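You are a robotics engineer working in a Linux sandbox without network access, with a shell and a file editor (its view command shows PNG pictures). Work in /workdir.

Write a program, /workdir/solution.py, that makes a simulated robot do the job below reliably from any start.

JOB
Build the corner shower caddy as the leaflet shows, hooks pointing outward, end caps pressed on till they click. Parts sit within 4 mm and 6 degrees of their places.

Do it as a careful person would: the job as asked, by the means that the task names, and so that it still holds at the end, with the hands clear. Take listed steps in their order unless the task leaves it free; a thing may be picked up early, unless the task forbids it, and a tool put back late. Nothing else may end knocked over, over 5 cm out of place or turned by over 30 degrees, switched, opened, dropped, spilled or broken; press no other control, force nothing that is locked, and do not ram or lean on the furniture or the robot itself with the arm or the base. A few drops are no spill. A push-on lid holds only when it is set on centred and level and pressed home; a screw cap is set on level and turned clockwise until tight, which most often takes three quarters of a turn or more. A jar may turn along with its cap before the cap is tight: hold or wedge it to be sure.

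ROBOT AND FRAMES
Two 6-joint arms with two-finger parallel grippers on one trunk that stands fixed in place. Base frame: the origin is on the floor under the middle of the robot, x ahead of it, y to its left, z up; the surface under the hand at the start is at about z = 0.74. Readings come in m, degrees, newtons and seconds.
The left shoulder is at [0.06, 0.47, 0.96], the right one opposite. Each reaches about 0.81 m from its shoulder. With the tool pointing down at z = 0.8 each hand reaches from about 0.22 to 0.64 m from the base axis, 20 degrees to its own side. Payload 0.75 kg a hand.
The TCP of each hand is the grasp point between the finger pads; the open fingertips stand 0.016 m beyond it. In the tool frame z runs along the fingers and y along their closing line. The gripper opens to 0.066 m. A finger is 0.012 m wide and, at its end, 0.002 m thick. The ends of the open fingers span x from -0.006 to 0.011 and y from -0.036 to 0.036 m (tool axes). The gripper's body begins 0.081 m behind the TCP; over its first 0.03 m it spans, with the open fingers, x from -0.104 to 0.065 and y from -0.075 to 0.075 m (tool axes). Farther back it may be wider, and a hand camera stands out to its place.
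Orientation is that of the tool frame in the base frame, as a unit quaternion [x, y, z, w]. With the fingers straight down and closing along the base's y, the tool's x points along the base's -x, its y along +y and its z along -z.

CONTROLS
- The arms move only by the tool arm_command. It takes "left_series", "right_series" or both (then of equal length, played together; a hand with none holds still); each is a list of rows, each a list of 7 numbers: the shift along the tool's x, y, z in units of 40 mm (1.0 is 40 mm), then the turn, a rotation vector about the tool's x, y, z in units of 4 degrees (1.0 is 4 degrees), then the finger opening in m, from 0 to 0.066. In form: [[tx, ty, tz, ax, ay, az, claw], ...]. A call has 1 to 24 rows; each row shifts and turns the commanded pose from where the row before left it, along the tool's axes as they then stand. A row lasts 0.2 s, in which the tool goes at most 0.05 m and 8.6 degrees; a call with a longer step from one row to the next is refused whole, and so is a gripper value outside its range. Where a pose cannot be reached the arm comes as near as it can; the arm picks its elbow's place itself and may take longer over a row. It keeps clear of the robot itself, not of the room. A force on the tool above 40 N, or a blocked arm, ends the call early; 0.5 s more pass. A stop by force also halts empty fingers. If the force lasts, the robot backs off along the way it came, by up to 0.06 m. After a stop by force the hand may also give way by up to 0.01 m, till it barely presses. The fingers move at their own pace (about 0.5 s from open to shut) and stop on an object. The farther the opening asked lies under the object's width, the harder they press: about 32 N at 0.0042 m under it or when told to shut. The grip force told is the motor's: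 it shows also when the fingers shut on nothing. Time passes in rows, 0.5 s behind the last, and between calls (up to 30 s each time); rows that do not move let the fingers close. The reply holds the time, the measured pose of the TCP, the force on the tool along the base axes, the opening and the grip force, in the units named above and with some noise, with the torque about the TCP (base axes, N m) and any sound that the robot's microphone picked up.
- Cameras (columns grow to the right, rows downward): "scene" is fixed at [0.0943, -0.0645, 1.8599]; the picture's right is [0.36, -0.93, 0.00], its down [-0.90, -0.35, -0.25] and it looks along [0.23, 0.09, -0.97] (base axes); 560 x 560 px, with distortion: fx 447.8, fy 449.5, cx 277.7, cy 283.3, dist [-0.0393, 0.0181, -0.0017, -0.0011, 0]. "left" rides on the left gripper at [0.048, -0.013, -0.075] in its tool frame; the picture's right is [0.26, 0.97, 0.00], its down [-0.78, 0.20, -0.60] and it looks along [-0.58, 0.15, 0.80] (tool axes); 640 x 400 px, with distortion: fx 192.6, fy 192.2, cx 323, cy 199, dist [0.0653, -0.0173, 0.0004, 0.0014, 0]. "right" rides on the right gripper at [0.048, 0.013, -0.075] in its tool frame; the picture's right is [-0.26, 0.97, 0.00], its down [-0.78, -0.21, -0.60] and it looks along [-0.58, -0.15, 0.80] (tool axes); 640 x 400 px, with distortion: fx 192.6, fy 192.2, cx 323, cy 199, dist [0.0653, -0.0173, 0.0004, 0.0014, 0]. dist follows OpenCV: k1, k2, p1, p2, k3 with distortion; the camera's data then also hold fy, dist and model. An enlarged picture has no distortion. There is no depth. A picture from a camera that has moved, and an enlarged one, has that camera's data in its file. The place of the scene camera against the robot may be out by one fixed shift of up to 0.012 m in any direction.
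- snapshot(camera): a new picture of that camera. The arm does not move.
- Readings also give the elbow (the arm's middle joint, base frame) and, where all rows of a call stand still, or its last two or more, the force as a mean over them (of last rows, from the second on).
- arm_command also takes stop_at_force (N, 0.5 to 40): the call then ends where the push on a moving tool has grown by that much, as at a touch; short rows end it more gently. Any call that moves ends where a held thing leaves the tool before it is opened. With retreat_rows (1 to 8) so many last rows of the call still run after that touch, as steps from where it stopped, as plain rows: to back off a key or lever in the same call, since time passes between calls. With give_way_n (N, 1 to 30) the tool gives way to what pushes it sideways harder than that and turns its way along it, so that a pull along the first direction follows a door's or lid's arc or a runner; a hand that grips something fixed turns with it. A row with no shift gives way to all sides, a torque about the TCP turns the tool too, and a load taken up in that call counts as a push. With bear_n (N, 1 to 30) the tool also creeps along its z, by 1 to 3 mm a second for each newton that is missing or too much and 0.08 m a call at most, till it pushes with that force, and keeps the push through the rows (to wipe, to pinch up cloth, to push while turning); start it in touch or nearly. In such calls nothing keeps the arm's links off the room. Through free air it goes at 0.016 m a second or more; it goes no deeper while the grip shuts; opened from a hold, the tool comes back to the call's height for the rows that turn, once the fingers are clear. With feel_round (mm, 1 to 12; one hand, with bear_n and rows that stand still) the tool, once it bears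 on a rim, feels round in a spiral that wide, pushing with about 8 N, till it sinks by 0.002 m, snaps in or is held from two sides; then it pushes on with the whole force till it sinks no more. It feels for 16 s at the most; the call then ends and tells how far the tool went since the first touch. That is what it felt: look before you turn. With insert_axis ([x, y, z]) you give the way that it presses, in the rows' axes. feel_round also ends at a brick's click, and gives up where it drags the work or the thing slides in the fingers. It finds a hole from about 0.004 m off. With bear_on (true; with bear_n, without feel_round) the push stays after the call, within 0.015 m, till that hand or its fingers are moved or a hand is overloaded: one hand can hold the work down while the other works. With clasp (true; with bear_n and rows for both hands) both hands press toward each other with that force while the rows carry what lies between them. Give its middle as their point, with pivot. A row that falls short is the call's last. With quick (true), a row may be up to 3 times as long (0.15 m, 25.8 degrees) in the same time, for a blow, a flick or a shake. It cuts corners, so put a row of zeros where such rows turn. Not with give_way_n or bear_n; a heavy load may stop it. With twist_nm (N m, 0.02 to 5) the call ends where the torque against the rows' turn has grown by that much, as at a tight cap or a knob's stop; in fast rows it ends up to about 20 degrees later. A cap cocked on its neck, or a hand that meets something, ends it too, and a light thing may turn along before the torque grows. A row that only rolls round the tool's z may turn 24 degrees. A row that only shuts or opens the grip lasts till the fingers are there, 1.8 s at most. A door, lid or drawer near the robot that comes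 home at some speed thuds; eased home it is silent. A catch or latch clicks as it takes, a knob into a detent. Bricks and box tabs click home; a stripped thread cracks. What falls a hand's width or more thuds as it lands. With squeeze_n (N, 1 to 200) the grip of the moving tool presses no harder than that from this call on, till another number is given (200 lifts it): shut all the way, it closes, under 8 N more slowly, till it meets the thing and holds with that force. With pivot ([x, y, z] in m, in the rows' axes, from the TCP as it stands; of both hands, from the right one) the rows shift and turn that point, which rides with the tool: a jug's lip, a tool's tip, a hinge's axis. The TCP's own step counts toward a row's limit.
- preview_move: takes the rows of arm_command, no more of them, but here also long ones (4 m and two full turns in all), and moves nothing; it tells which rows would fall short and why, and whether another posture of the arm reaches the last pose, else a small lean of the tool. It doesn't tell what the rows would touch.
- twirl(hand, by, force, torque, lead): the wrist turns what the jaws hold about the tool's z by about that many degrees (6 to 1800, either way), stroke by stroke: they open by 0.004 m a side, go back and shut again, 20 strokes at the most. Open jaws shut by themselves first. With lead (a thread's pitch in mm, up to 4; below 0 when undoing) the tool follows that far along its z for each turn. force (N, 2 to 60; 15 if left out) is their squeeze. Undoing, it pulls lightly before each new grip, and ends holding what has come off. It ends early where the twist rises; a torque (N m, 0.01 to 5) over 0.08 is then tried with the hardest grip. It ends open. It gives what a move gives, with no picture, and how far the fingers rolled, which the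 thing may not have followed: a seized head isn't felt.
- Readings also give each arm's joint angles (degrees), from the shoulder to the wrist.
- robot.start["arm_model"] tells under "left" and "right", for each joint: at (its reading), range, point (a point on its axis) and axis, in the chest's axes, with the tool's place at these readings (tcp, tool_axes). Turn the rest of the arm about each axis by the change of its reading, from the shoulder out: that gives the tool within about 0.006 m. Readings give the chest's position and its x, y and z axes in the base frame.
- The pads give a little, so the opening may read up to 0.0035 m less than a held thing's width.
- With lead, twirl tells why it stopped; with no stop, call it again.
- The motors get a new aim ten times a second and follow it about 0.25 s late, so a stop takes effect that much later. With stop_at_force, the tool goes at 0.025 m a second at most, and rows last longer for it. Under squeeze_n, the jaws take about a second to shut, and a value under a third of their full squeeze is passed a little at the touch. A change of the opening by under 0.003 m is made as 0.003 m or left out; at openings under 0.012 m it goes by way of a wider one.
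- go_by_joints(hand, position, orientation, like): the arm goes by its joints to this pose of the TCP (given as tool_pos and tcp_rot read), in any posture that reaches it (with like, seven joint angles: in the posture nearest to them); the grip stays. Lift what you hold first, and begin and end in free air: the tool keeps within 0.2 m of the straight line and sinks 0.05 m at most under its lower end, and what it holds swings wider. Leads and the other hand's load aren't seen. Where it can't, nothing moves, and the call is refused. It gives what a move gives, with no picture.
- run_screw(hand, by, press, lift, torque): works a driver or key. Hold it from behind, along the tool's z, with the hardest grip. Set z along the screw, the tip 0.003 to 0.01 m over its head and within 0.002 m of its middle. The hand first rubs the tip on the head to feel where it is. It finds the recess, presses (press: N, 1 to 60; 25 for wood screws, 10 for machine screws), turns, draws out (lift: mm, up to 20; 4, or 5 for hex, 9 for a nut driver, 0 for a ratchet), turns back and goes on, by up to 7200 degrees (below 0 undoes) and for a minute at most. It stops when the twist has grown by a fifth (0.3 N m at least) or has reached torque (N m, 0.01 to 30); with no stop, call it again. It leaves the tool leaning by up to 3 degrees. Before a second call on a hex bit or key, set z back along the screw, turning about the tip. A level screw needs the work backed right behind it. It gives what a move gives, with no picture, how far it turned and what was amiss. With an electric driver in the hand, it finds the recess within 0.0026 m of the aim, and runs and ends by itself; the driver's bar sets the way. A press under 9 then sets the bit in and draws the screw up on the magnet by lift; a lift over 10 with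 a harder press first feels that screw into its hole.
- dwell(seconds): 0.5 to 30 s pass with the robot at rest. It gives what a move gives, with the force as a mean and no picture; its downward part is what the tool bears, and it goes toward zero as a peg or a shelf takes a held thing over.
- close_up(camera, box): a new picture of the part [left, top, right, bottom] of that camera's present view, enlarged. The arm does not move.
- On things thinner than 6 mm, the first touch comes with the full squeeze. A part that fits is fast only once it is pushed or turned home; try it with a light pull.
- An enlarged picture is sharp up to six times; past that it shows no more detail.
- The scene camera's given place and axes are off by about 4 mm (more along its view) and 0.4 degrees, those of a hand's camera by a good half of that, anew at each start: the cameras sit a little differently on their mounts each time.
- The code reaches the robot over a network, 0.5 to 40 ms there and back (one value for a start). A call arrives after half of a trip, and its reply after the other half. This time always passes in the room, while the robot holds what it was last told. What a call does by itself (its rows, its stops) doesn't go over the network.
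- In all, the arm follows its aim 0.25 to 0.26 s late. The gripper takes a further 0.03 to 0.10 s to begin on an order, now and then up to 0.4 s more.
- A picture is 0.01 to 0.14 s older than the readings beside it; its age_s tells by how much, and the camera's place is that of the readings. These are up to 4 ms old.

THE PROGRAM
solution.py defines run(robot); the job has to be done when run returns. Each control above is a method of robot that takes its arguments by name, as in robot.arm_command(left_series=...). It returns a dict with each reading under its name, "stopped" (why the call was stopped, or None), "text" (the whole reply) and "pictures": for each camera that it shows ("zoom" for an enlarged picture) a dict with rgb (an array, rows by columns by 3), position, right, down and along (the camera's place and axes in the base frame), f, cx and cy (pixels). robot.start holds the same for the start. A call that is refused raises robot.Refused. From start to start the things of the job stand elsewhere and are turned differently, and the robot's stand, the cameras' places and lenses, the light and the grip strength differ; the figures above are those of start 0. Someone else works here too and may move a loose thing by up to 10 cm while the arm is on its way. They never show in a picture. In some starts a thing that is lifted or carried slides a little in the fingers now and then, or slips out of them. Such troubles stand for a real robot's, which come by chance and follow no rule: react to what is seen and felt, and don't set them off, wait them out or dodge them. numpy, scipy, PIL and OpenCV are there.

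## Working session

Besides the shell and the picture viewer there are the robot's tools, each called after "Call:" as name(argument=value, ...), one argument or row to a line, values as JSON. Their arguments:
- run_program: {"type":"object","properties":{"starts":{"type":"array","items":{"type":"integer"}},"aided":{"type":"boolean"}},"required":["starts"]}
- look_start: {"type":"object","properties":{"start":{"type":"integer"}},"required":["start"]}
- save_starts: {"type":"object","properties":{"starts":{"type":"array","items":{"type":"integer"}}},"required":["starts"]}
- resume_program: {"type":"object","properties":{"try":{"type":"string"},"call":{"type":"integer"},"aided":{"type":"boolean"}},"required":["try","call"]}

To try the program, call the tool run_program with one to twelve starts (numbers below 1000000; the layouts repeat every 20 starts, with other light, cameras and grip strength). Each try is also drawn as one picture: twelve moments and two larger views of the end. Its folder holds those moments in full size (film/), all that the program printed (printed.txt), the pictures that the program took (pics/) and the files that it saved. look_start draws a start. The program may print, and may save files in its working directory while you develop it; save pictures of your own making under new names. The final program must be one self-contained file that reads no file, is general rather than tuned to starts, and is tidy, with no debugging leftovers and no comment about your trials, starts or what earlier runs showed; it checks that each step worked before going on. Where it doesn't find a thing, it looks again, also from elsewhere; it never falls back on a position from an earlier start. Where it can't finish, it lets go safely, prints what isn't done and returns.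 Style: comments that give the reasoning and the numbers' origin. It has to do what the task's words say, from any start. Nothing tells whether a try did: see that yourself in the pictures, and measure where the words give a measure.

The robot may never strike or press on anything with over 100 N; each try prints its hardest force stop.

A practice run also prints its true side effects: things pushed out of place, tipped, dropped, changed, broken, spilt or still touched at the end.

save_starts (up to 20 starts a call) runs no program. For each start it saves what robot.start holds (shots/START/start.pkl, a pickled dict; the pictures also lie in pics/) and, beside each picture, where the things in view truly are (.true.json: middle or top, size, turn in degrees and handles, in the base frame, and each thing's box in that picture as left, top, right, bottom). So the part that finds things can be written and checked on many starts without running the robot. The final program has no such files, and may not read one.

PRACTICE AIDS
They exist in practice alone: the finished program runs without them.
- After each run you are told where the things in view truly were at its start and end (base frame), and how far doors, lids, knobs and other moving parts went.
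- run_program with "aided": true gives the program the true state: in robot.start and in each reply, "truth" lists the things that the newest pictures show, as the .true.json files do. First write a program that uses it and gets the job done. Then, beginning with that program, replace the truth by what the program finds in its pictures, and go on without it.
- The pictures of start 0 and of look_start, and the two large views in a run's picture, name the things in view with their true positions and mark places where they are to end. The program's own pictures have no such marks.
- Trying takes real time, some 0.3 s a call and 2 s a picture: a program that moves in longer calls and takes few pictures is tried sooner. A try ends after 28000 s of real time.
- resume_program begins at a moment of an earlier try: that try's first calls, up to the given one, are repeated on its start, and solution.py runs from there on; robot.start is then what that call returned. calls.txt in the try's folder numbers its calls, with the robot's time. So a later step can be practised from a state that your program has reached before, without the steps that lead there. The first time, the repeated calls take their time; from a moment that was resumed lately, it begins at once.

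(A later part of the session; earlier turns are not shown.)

```bash
cd /workdir && cat dev/wrapper.py; cat dev/harness.py | cut -c1-220; cat dev/patch.py | head -30
```

```text
import os,sys
os.environ['OMP_NUM_THREADS']=os.environ['OPENBLAS_NUM_THREADS']='1'
sys.path.insert(0,'/workdir/dev')
import harness
def run(robot):
    import cv2;cv2.setNumThreads(1)
    text=open('/workdir/dev/frozen.py').read();open('source.py','w').write(text)
    m=harness.load(text);m.dev.open('.');m.print=lambda *a:m.dev.note('PRINT',*a) if a[0]!='Mishap:' else 0;m.dev.truth=harness.truth_of(int(os.getcwd().split('start')[-1].split('_')[0]))
    try:
        if robot.start.get('t',1)>0:
            path=open('/workdir/dev/resume.txt').read().strip();n=int(os.path.basename(path)[:4]);R=harness.Recorder(robot,m.dev,n)
            R.start=harness.pickle.load(open('/workdir/shots/0/start.pkl','rb'))
            bench,fitter=m.dev.unsnap(path,R)
            if os.path.exists('/workdir/dev/hook.py'): exec(open('/workdir/dev/hook.py').read(),dict(m.__dict__,bench=bench,fitter=fitter,m=m))
            elif 'mishap' in path:
                try: fitter.recover()
                except m.Mishap as e: m.dev.note('MISHAP in first recover',e);fitter.recover()
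            fitter.build();fitter.leave()
        else:
            m.START=int(os.getcwd().split('start')[-1].split('_')[0])
            if os.path.exists('/workdir/dev/patch.py'): exec(open('/workdir/dev/patch.py').read(),m.__dict__)
            m.run(harness.Recorder(robot,m.dev))
    finally: m.dev.note('END; waited',m.dev.wait)
"""Development support: logging, overlays, snapshots, replay."""
import pickle,os,time,json,io,glob,sys
import numpy as np,cv2
np.set_printoptions(precision=2,suppress=True,linewidth=200,legacy='1.25')
PARTS=['s1_geom','s2_parts','s3_vision','s4_arm','s5_world','s6_task']
def source(folder='/workdir/dev'): return ''.join(open(f'{folder}/{p}.py').read() for p in PARTS)
def load(text=None):
    import types
    m=types.ModuleType('caddy');sys.modules['caddy']=m;m.dev=Dev(m)
    text=text or source();name='/tmp/caddy_%d.py'%os.getpid();open(name,'w').write(text);exec(compile(text,name,'exec'),m.__dict__);return m
class Recorder:
    def __init__(s,robot,dev,n=0):
        s.robot=robot;s.dev=dev;s.start=robot.start;s.Refused=robot.Refused;s.n=n;s.f=open('calls.pkl','wb');s.keep('start',{},robot.start);dev.robot=s
    def keep(s,name,kw,r):
        r=dict(r);r['pictures']={k:{a:b for a,b in p.items() if a!='rgb'} for k,p in (r.get('pictures') or {}).items()}
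        if r.get('truth'): s.dev.truth=r['truth']
        pickle.dump((s.n,name,kw,r),s.f);s.f.flush()
    def __getattr__(s,name):
        def call(**kw):
            s.n+=1;t=time.time();r=getattr(s.robot,name)(**kw);s.dev.wait+=time.time()-t;s.keep(name,kw,r)
            odd=[l for l in r['text'].split('\n') if l and not l.startswith(('t:','left_','right_','chest','left joints','right joints')) and name=='arm_command']
            odd=[l for l in odd if not l.startswith('stops so far')]
            if odd: s.dev.note('  TEXT',odd)
            return r
        return call
def calls(run):
    f=open(run+'/calls.pkl','rb');out=[]
    try:
        while 1: out.append(pickle.load(f))
    except Exception: pass
    files=sorted((f for f in glob.glob(run+'/pics/*.png')),key=lambda f:int(f.split('/')[-1].split('_')[0]))
    for c in out:
        for k,p in c[3]['pictures'].items():
            f=[f for f in files[:3] if f.endswith(k+'.png')]
            if f: p['file']=f[0];files.remove(f[0])
    return out
def with_rgb(run,c):
    r=dict(c[3]);r['pictures']={k:dict(p,rgb=cv2.imread(p['file'])[...,::-1]) for k,p in r['pictures'].items()};return r
class Replay:
    class Refused(Exception): pass
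    def __init__(s,run,dev,n=0):
        s.run=run;s.calls=calls(run);s.start=with_rgb(run,s.calls[0]) if s.calls[0][0]==0 else None;s.i=[c[0] for c in s.calls].index(n);s.n=n;dev.robot=s;s.dev=dev
    def arm_command(s,**kw):
        while s.i+1<len(s.calls) and s.calls[s.i+1][1]=='arm_command': s.i+=1
        s.n=s.calls[s.i][0];return [c for c in s.calls[:s.i+1] if c[1] in('arm_command','start')][-1][3]
    def picture(s,**kw):
        s.i+=1
        while s.calls[s.i][1]=='arm_command': s.i+=1
        s.n=s.calls[s.i][0];r=with_rgb(s.run,s.calls[s.i]);s.dev.truth=r.get('truth') or s.dev.truth;return r
    snapshot=close_up=picture
OFF={'base':(0,-2,13),'hook shelf':(0,-6,10),'soap shelf':(0,-1.5,10),'hook':(0,-14.3,-11),'long leg':(0,0,62),'short leg':(0,0,47),'drip pan':(0,0,11),'soap pan':(0,0,10),'drain grid':(0,0,12.5),'soap':(0,0,10),'brush p
TRUE={'base':'caddy base','hook':'flannel hook','soap':'rose soap'}
def truth_of(st):
    D={}
    for c in('scene','left','right'):
        for t in json.load(open(f'/workdir/shots/{st%20}/pics/000_{c}.true.json'))['things']: D[tuple(t['centre'])]=t
    return list(D.values())
def sheet(ims,out,cols):
    h=max(i.shape[0] for i in ims);w=max(i.shape[1] for i in ims);W=np.zeros((h*((len(ims)+cols-1)//cols),w*cols,3),'u1')
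    for k,i in enumerate(ims): W[h*(k//cols):h*(k//cols)+i.shape[0],w*(k%cols):w*(k%cols)+i.shape[1]]=i
    cv2.imwrite(out,W[...,::-1],[cv2.IMWRITE_JPEG_QUALITY,92] if out.endswith('jpg') else [])
class Dev:
    def __init__(s,m): s.m=m;s.out='.';s.f=None;s.robot=None;s.t0=time.time();s.truth=None;s.wait=0;s.quiet=False
    def open(s,out):
        s.out=out;os.makedirs(out+'/v',exist_ok=True);s.f=open(out+'/log.txt','w')
    def note(s,*a):
        if not s.quiet: print('%3d %4.0f'%(s.robot.n if s.robot else 0,time.time()-s.t0),*[round(x,2) if isinstance(x,float) else x for x in a],file=s.f,flush=True)
    def draw(s,view,wanted,bench):
        im=np.clip(view.rgb*(125/max(40,np.percentile(view.rgb,80))),0,255).astype('u1')
        L=s.m.Lines(*bench.sights([view],wanted)[0],spacing=5)
        if len(L.points):
            L.measure(5);ok=np.any((np.abs(L.places)<1.2+.00025*view.f/L.points[:,2:])&(L.weights>.25),1)
            for u,o in zip(L.pixels,ok): cv2.circle(im,tuple(int(round(x*8)) for x in u),5,(0,255,0) if o else (255,0,0),-1,cv2.LINE_AA,3)
        return im
    def show(s,views,wanted,bench,tag):
        for k,v in enumerate(views):
            im=s.draw(v,wanted,bench);cv2.putText(im,f'{s.robot.n} {tag}',(4,394),0,.5,(255,255,0));sheet([im],f'{s.out}/v/{s.robot.n:04d}{"abcd"[k]}_{tag.replace(" ","_")}.jpg',1)
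    def look(s,bench,views,thing,tag):
        s.show(views,bench.known(),bench,tag+' '+thing.name);rest=[t for t in bench.known() if t is not thing]
        s.note('  look',tag,thing.name,np.array([bench.agreement([v],[thing]) for v in views]),'rest',np.array([bench.agreement([v],rest) for v in views]));s.compare(bench,[thing])
    def compare(s,bench,things=None):
        m=s.m
        for t in things or bench.known():
            if t.name not in OFF or not s.truth: continue
            c=m.apply(t.T,np.array(OFF[t.name])*1e-3);same=[x for x in s.truth if x['name']==TRUE.get(t.name,t.name)]
            if not same: continue
            x=min(same,key=lambda x:m.length(c-x['centre']))
            s.note('  truth',t.name,(c-x['centre'])*1e3,'yaw',float(m.wrap(m.yaw_of(t.T)-x['yaw'],t.period or 1e-9)),'tilt',float(m.tilt_of(t.T)),x.get('tilt'))
    def snap(s,bench,tag,extra=None):
        m=s.m;solids={id(x):(i,k) for i,t in enumerate(bench.things) for k,x in enumerate(t.solids)}
        class P(pickle.Pickler):
            def persistent_id(p,o):
                if o is bench.robot: return 'robot'
                if isinstance(o,m.View): o.cache.clear()
                if isinstance(o,m.Solid): return solids.get(id(o))
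        with open(f'{s.out}/v/{s.robot.n:04d}_{tag.replace(" ","_")}.pkl','wb') as f: P(f).dump((bench,extra))
    def unsnap(s,path,robot):
        class Fake: start=pickle.load(open('/workdir/shots/0/start.pkl','rb'))
        fresh=s.m.Bench(Fake)
        class U(pickle.Unpickler):
            def persistent_load(u,i): return robot if i=='robot' else fresh.things[i[0]].solids[min(i[1],len(fresh.things[i[0]].solids)-1)]
        bench,extra=U(open(path,'rb')).load()
        for a,b in zip(bench.things,fresh.things):
            for k,v in b.__dict__.items():
                if k not in a.__dict__ or k in('solids','cloud','holds','colour'): setattr(a,k,v)
        bench.__dict__.setdefault('table_tone',{})
        return bench,extra
PLANS={40:[('long leg','topple'),('end cap','topple')],
41:[('short leg','topple'),('brush pot','topple')],
42:[('hook','topple'),('end cap','topple')],
43:[('hook','pick'),('short leg','topple')],
44:[('hook','pick'),('hook','hover'),('end cap','pick')],
45:[('hook','hover'),('brush pot','hover'),('soap','hover')],
46:[('hook','pick'),('hook','pick'),('drain grid','hover')]}
todo=list(PLANS.get(START,[]));_deliver,_travel,_press,_insert=Handler.deliver,Bench.travel,Handler.press,Handler.insert
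def drop(arm,when):
    if arm.held and (arm.held.name,when) in todo and getattr(arm,'delivering',0):
        todo.remove((arm.held.name,when));dev.note('DROPPING',arm.held.name,when)
        h=arm.held;arm.held=None;arm.set_fingers(arm.width+7);arm.set_fingers(arm.opening)
        if h.name.endswith('leg') or h.name=='brush pot' or when!='pick': arm.slide(lifted(arm.hand.T,50))
        arm.held=h;arm.set_fingers(0)
def deliver(self,arm,place):
    arm.delivering=bool(place.on)
    try:
        t=arm.held
        if place.on and (t.name,'topple') in todo:
            for T in self.spots(t,arm,t.rests()[-1]):
                T=aimed(np.r_[T[:2,3],.85],arm.bearing(T[:3,3]),0)
                T=lifted(T,15-(apply(T@inv(arm.hand.T)@t.T,t.cloud)[:,2].min()-.74)*1e3)
                if self.effort(arm,T,40,self.bench.obstacles())<np.inf: break
            _travel(self.bench,arm,T);drop(arm,'topple')
        return _deliver(self,arm,place)
    finally: arm.delivering=False
def travel(self,arm,*a,**k):
    drop(arm,'pick');_travel(self,arm,*a,**k);drop(arm,'hover')
def insert(self,arm,T,place):
    drop(arm,'insert');return _insert(self,arm,T,place)
```

```bash
cd /workdir && cp dev/patch.py dev/patch_keep.py && cat > dev/patch.py <<'E'
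_step=Fitter.step
def step(self):
    if self.site.thing: return True
    return _step(self)
Fitter.step=step
E
python3 build.py
```

```text
(no output)
```

Call:
run_program(
  starts=[323,333],
  aided=true,
)

```text
start 323: the program ran to its end; ended at 236 s after 128 calls; force stops 0; side effects: none; picture: runs/045_start323/film.png
truly, at the start (base frame, m): caddy base middle [0.573, -0.04, 0.753], turned -87.0 degrees; hook shelf middle [0.569, 0.285, 0.75], turned -84.0 degrees; soap shelf middle [0.585, -0.364, 0.75], turned -86.0 degrees; long leg middle [0.389, 0.417, 0.812], turned -83.0 degrees; short leg middle [0.395, 0.367, 0.797], turned -83.0 degrees; long leg middle [0.406, 0.268, 0.812], turned -83.0 degrees; short leg middle [0.4, 0.318, 0.797], turned -83.0 degrees; long leg middle [0.412, 0.218, 0.812], turned -83.0 degrees; short leg middle [0.418, 0.169, 0.797], turned -83.0 degrees; flannel hook middle [0.41, -0.423, 0.777], turned -107.0 degrees; flannel hook middle [0.392, -0.48, 0.777], turned -107.0 degrees; drip pan middle [0.39, 0.069, 0.751], turned -7.0 degrees; soap pan middle [0.394, -0.018, 0.75], turned 14.0 degrees; drain grid middle [0.362, -0.109, 0.752], turned 0.0 degrees; rose soap middle [0.395, -0.184, 0.75], turned -7.0 degrees; brush pot middle [0.414, -0.302, 0.775], turned -86.0 degrees
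truly, at the end (base frame, m): caddy base middle [0.404, -0.005, 0.753], turned -92.0 degrees; hook shelf middle [0.569, 0.285, 0.75], turned -84.0 degrees; soap shelf middle [0.585, -0.364, 0.75], turned -86.0 degrees; long leg middle [0.389, 0.417, 0.812], turned -83.0 degrees; short leg middle [0.395, 0.367, 0.797], turned -83.0 degrees; long leg middle [0.406, 0.268, 0.812], turned -83.0 degrees; short leg middle [0.4, 0.318, 0.797], turned -83.0 degrees; long leg middle [0.412, 0.218, 0.812], turned -83.0 degrees; short leg middle [0.418, 0.169, 0.797], turned -83.0 degrees; flannel hook middle [0.41, -0.423, 0.777], turned -107.0 degrees; flannel hook middle [0.392, -0.48, 0.777], turned -107.0 degrees; drip pan middle [0.405, 0.536, 0.751], turned 59.0 degrees; soap pan middle [0.427, -0.602, 0.75], turned 29.0 degrees; drain grid middle [0.433, -0.209, 0.752], turned 89.0 degrees; rose soap middle [0.353, -0.226, 0.75], turned 90.0 degrees; brush pot middle [0.414, -0.302, 0.775], turned -86.0 degrees

start 333: the program ran to its end; ended at 245 s after 130 calls; force stops 0; side effects: none; picture: runs/045_start333/film.png
truly, at the start (base frame, m): caddy base middle [0.583, -0.02, 0.753], turned -84.0 degrees; hook shelf middle [0.629, 0.305, 0.75], turned -95.0 degrees; soap shelf middle [0.581, -0.326, 0.75], turned -81.0 degrees; long leg middle [0.39, 0.422, 0.812], turned -82.0 degrees; short leg middle [0.397, 0.373, 0.797], turned -82.0 degrees; long leg middle [0.412, 0.274, 0.812], turned -82.0 degrees; short leg middle [0.405, 0.323, 0.797], turned -82.0 degrees; long leg middle [0.419, 0.225, 0.812], turned -82.0 degrees; short leg middle [0.427, 0.175, 0.797], turned -82.0 degrees; flannel hook middle [0.398, -0.402,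 0.777], turned -80.0 degrees; flannel hook middle [0.408, -0.461, 0.777], turned -80.0 degrees; drip pan middle [0.377, 0.084, 0.751], turned 21.0 degrees; soap pan middle [0.41, -0.023, 0.75], turned 1.0 degrees; drain grid middle [0.37, -0.1, 0.752], turned 3.0 degrees; rose soap middle [0.407, -0.178, 0.75], turned 13.0 degrees; brush pot middle [0.362, -0.263, 0.775], turned -70.0 degrees
truly, at the end (base frame, m): caddy base middle [0.408, -0.007, 0.753], turned -92.0 degrees; hook shelf middle [0.629, 0.305, 0.75], turned -95.0 degrees; soap shelf middle [0.581, -0.326, 0.75], turned -81.0 degrees; long leg middle [0.39, 0.422, 0.812], turned -82.0 degrees; short leg middle [0.397, 0.373, 0.797], turned -82.0 degrees; long leg middle [0.412, 0.274, 0.812], turned -82.0 degrees; short leg middle [0.405, 0.323, 0.797], turned -82.0 degrees; long leg middle [0.419, 0.225, 0.812], turned -82.0 degrees; short leg middle [0.427, 0.175, 0.797], turned -82.0 degrees; flannel hook middle [0.398, -0.402, 0.777], turned -80.0 degrees; flannel hook middle [0.408, -0.461, 0.777], turned -80.0 degrees; drip pan middle [0.497, 0.438, 0.751], turned -60.0 degrees; soap pan middle [0.53, -0.512, 0.75], turned 59.0 degrees; drain grid middle [0.45, -0.563, 0.752], turned -62.0 degrees; rose soap middle [0.447, -0.207, 0.75], turned 90.0 degrees; brush pot middle [0.362, -0.263, 0.775], turned -70.0 degrees
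```

```bash
cd /workdir && cp backup/final_043.py solution.py; grep -v "match \[\|guesses\|travel \|CONFIRM\|try lead" runs/045_start323/log.txt | awk '$1>=30' | grep "choose\|spot\|ASIDE\|MISHAP\|width\|BASE\|grasp" | cut -c1-170 | head -40; grep MISHAP runs/045_start333/log.txt; ls runs/044_start323/pics | grep png | sed -n 20,30p; python3 - <<'E'
import json,glob
for f in sorted(glob.glob('/workdir/runs/044_start323/pics/*.json'),key=lambda f:int(f.split('/')[-1].split('_')[0]))[22:30]:
    try:
        d=json.load(open(f));print(f[-16:],d.get('position'),d.get('along'))
    except Exception as e: print(f,e)
E
```

```text
 34   64 ASIDE soap
 34   64  choose soap 7.26 ('right', (array([ 0.,  0., 11.]), 10, 40))
 34   65  choose soap 7.55 ('right', (array([ 0.,  0., 11.]), 10, 40))
 34   65   spot [ 0.36 -0.22  0.74] 90.0 [0. 0. 1.] True
 40   71   at grasp [ 0.1  -1.    0.29]
 41   72   width 38.9 40 [ 0.39 -0.35  0.25] 29.1
 44   77   hover [ 1.88 16.82  1.11  0.15] grip [ 0.21  0.    0.44 -0.74 -0.84  0.1 ] width 38.9
 51   83 ASIDE drain grid
 51   84  choose drain grid 3.85 ('right', (array([-5.,  0., 24.]), 10, 46))
 51   84  choose drain grid 3.95 ('right', (array([-5.,  0., 24.]), 10, 46))
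 51   84   spot [ 0.44 -0.21  0.74] 90.0 [0. 0. 1.] True
 58   92   at grasp [-0.61  0.83 -0.55]
 59   93   width 44.9 46 [-0.    0.53 -0.96] 29.3
 62   99   hover [ 1.72 16.82  0.48  0.12] grip [-0.56 -0.09 -1.44 -0.35  0.29 -0.38] width 44.9
 69  106 ASIDE soap pan
 69  106  choose soap pan 4.26 ('right', (array([ 0.,  0., 17.]), 20, 56))
 69  106  choose soap pan 4.64 ('right', (array([ 0.,  0., 16.]), 10, 56))
 69  106   spot [ 0.44 -0.6   0.74] 30.0 [0. 0. 1.] True
 77  112   at grasp [ 0.7  -0.77  0.35]
 78  113   width 55.0 56 [ 1.2  -0.45 -0.02] 28.7
 81  122   hover [ 5.98 14.61  1.67  0.08] grip [ 0.42  0.05 -0.21 -0.94  0.09 -0.19] width 55.0
 88  127 ASIDE drip pan
 88  127  choose drip pan 4.18 ('left', (array([ 0.,  0., 16.]), 10, 56))
 88  127  choose drip pan 4.85 ('left', (array([ 0.,  0., 16.]), 10, 56))
 88  127   spot [0.41 0.54 0.74] 60.0 [0. 0. 1.] True
 94  133   at grasp [ 0.79  2.02 -0.91]
 95  134   width 55.0 56 [ 0.83  0.96 -1.09] 29.3
 98  140   hover [ 4.37 14.83  1.23  0.2 ] grip [ 0.16  0.28 -1.75  0.77  0.08  0.21] width 55.0
105  145 BASE
105  145  choose base 8.03 ('right', (array([87.,  1., 16.]), 20, 3.1))
117  158   at grasp [-1.    0.75 -0.43]
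118  159   width 2.8 3.1 [-1.01  0.54 -0.84] 29.3
032_zoom.png
035_right.png
036_zoom.png
038_right.png
039_zoom.png
042_left.png
043_zoom.png
047_zoom.png
071_zoom.png
083_right.png
084_zoom.png
s/038_right.json [0.2591, -0.174, 1.0577] [0.6043, 0.5778, -0.5485]
cs/039_zoom.json [0.2591, -0.174, 1.0575] [0.6043, 0.5778, -0.5485]
cs/042_left.json [0.1627, 0.2807, 1.0853] [0.8727, 0.2116, -0.44]
cs/043_zoom.json [0.1627, 0.2807, 1.0849] [0.8726, 0.2121, -0.4398]
cs/047_zoom.json [0.3442, -0.1724, 0.8623] [0.6443, -0.2689, -0.716]
cs/071_zoom.json [0.41, -0.2721, 0.8459] [0.231, 0.647, -0.7266]
s/083_right.json [0.2932, -0.2864, 1.0838] [0.6927, 0.3141, -0.6492]
cs/084_zoom.json [0.2933, -0.2864, 1.0835] [0.6928, 0.3142, -0.6491]
```

```bash
cd /workdir && cat > dev/tlow.py <<'E'
import sys,glob;sys.path.insert(0,'/workdir/dev')
import harness,numpy as np
m=harness.load();globals().update(m.__dict__);m.dev.quiet=True
for low in (0,2,2.6,3,3.6,4.5):
    b,f=m.dev.unsnap(sorted(glob.glob('/workdir/runs/045_start323/v/0034*step*.pkl'))[-1],None)
    t,arm=b.soap,b.right
    spots=f.spots(t,arm,t.rests()[0]);_,hold,turned=f.choose(t,t.T,spots[0],[arm]) or f.choose(t,t.T,t.T,[arm])
    tool=inv(t.T)@lifted(t.T@turned@hold.tool,-low);ob=b.obstacles(t);arm.held=t
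    print(low,'tips',round((apply(t.T@tool,finger_cloud(40))[:,2].min()-.74)*1e3,1),np.array([f.best_turn(arm,t,T,tool,43,ob)[0] for T in spots]).round())
E
OMP_NUM_THREADS=1 python3 dev/tlow.py
cat runs/0[34]*/log.txt 2>/dev/null | grep " width 3[89]\.[0-9] 40 " | sed 's/.*\[\(.*\)\].*/\1/' | awk '{print $3}' | sort -n | awk '{a[NR]=$1} END{print NR, a[1],a[2],a[3],a[4],a[5],a[int(NR/2)],a[NR]}'
python3 mont.py /tmp/s.png 2 1 runs/044_start323/pics/047_zoom.png runs/044_start323/pics/071_zoom.png
```

```text
0 tips 4.8 [4. 4. 3. 3. 3. 3. 3. 3. 3. 3.]
2 tips 2.8 [5. 5. 5. 5. 5. 5. 5. 5. 5. 5.]
2.6 tips 2.2 [6. 6. 6. 6. 6. 6. 6. 6. 6. 6.]
3 tips 1.8 [8. 8. 8. 7. 7. 7. 7. 7. 7. 7.]
3.6 tips 1.2 [11. 11. 11. 11. 11. 11. 10. 11. 11. 11.]
4.5 tips 0.3 [inf inf inf inf inf inf inf inf inf inf]
102 -2.79 -2.75 -2.33 -1.91 -1.77 -0.57 1.36
```

View /tmp/s.png

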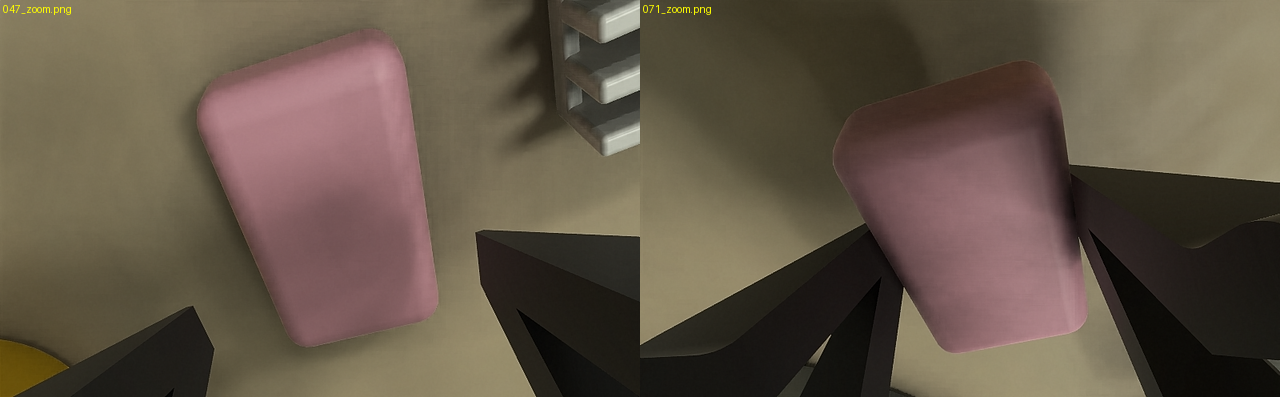

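```bash
cd /workdir && cat > dev/tlow2.py <<'E'
import sys,glob,json;sys.path.insert(0,'/workdir/dev')
import harness,numpy as np
m=harness.load();globals().update(m.__dict__);m.dev.quiet=True
hov=[c for c in harness.calls('/workdir/runs/045_start323') if c[0]==44][0][3]['pictures']['zoom']['file']
for pic in ('/workdir/runs/044_start323/pics/071_zoom.png',hov):
    b,f=m.dev.unsnap(sorted(glob.glob('/workdir/runs/045_start323/v/0034*step*.pkl'))[-1],None)
    t,arm=b.soap,b.right
    hold=[h for h in holds(t) if h.text[1]==10][0]
    arm.width,arm.fingers.solids=38.9,finger_solids(38.9)
    t.put(arm.hand,arm.hand.T@inv(hold.tool),spread(4,4,5,4))
    d=json.load(open(pic[:-3]+'json'));d['rgb']=cv2.imread(pic)[...,::-1]
    v=View(d,arm.camera)
    for x in b.things: x.known=x is t
    a=b.match([v],[t],[t],enough=.9)
    tool=inv(t.T)@arm.hand.T
    print(pic[-32:],round(a,2),'tips over underside',round(apply(tool,finger_cloud(39))[:,2].min()*1e3,1),'tilt',round(180-tilt_of(tool),1))
E
OMP_NUM_THREADS=1 python3 dev/tlow2.py
```

```text
s/044_start323/pics/071_zoom.png 0.93 tips over underside 0.3 tilt 9.0
s/045_start323/pics/055_zoom.png 0.97 tips over underside 5.3 tilt 8.7
```

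```bash
cd /workdir && mv dev/patch_keep.py dev/patch.py && python3 - <<'E'
import sys;sys.path.insert(0,'dev');from sub import *
sub(T,'''            gap = min(gap, room(obstacles, apply(over, finger_cloud(opening))),
                      room(obstacles, apply(over, HAND_CLOUD)) - 3)
''','''            # Fingertips that took a thing too low down may come just as near the table to put it back.
            fingers = apply(over, finger_cloud(opening))
            gap = min(gap, gap_to(obstacles, fingers, 25), (fingers[:, 2].min() - TABLE_Z) / MM + spare,
                      room(obstacles, apply(over, HAND_CLOUD)) - 3)
''')
E
OMP_NUM_THREADS=1 python3 dev/tlow.py && python3 build.py final && diff backup/final_043.py solution.py; awk 'length>120' solution.py; grep -n "dev\.\|#D\|open(" solution.py; cp solution.py backup/final_046.py; md5sum solution.py
```

```text
0 tips 4.8 [3. 3. 3. 3. 2. 3. 2. 2. 2. 2.]
2 tips 2.8 [3. 3. 3. 4. 3. 4. 3. 3. 3. 3.]
2.6 tips 2.2 [3. 3. 3. 4. 3. 4. 3. 3. 3. 3.]
3 tips 1.8 [4. 4. 3. 4. 3. 4. 3. 3. 3. 3.]
3.6 tips 1.2 [4. 4. 4. 5. 4. 5. 3. 4. 4. 4.]
4.5 tips 0.3 [5. 5. 5. 5. 4. 5. 4. 5. 5. 4.]
1700c1700,1702
<             gap = min(gap, room(obstacles, apply(over, finger_cloud(opening))),
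---
>             # Fingertips that took a thing too low down may come just as near the table to put it back.
>             fingers = apply(over, finger_cloud(opening))
>             gap = min(gap, gap_to(obstacles, fingers, 25), (fingers[:, 2].min() - TABLE_Z) / MM + spare,
41f28eb40c4eec14832d523ad3d631a7  solution.py
```

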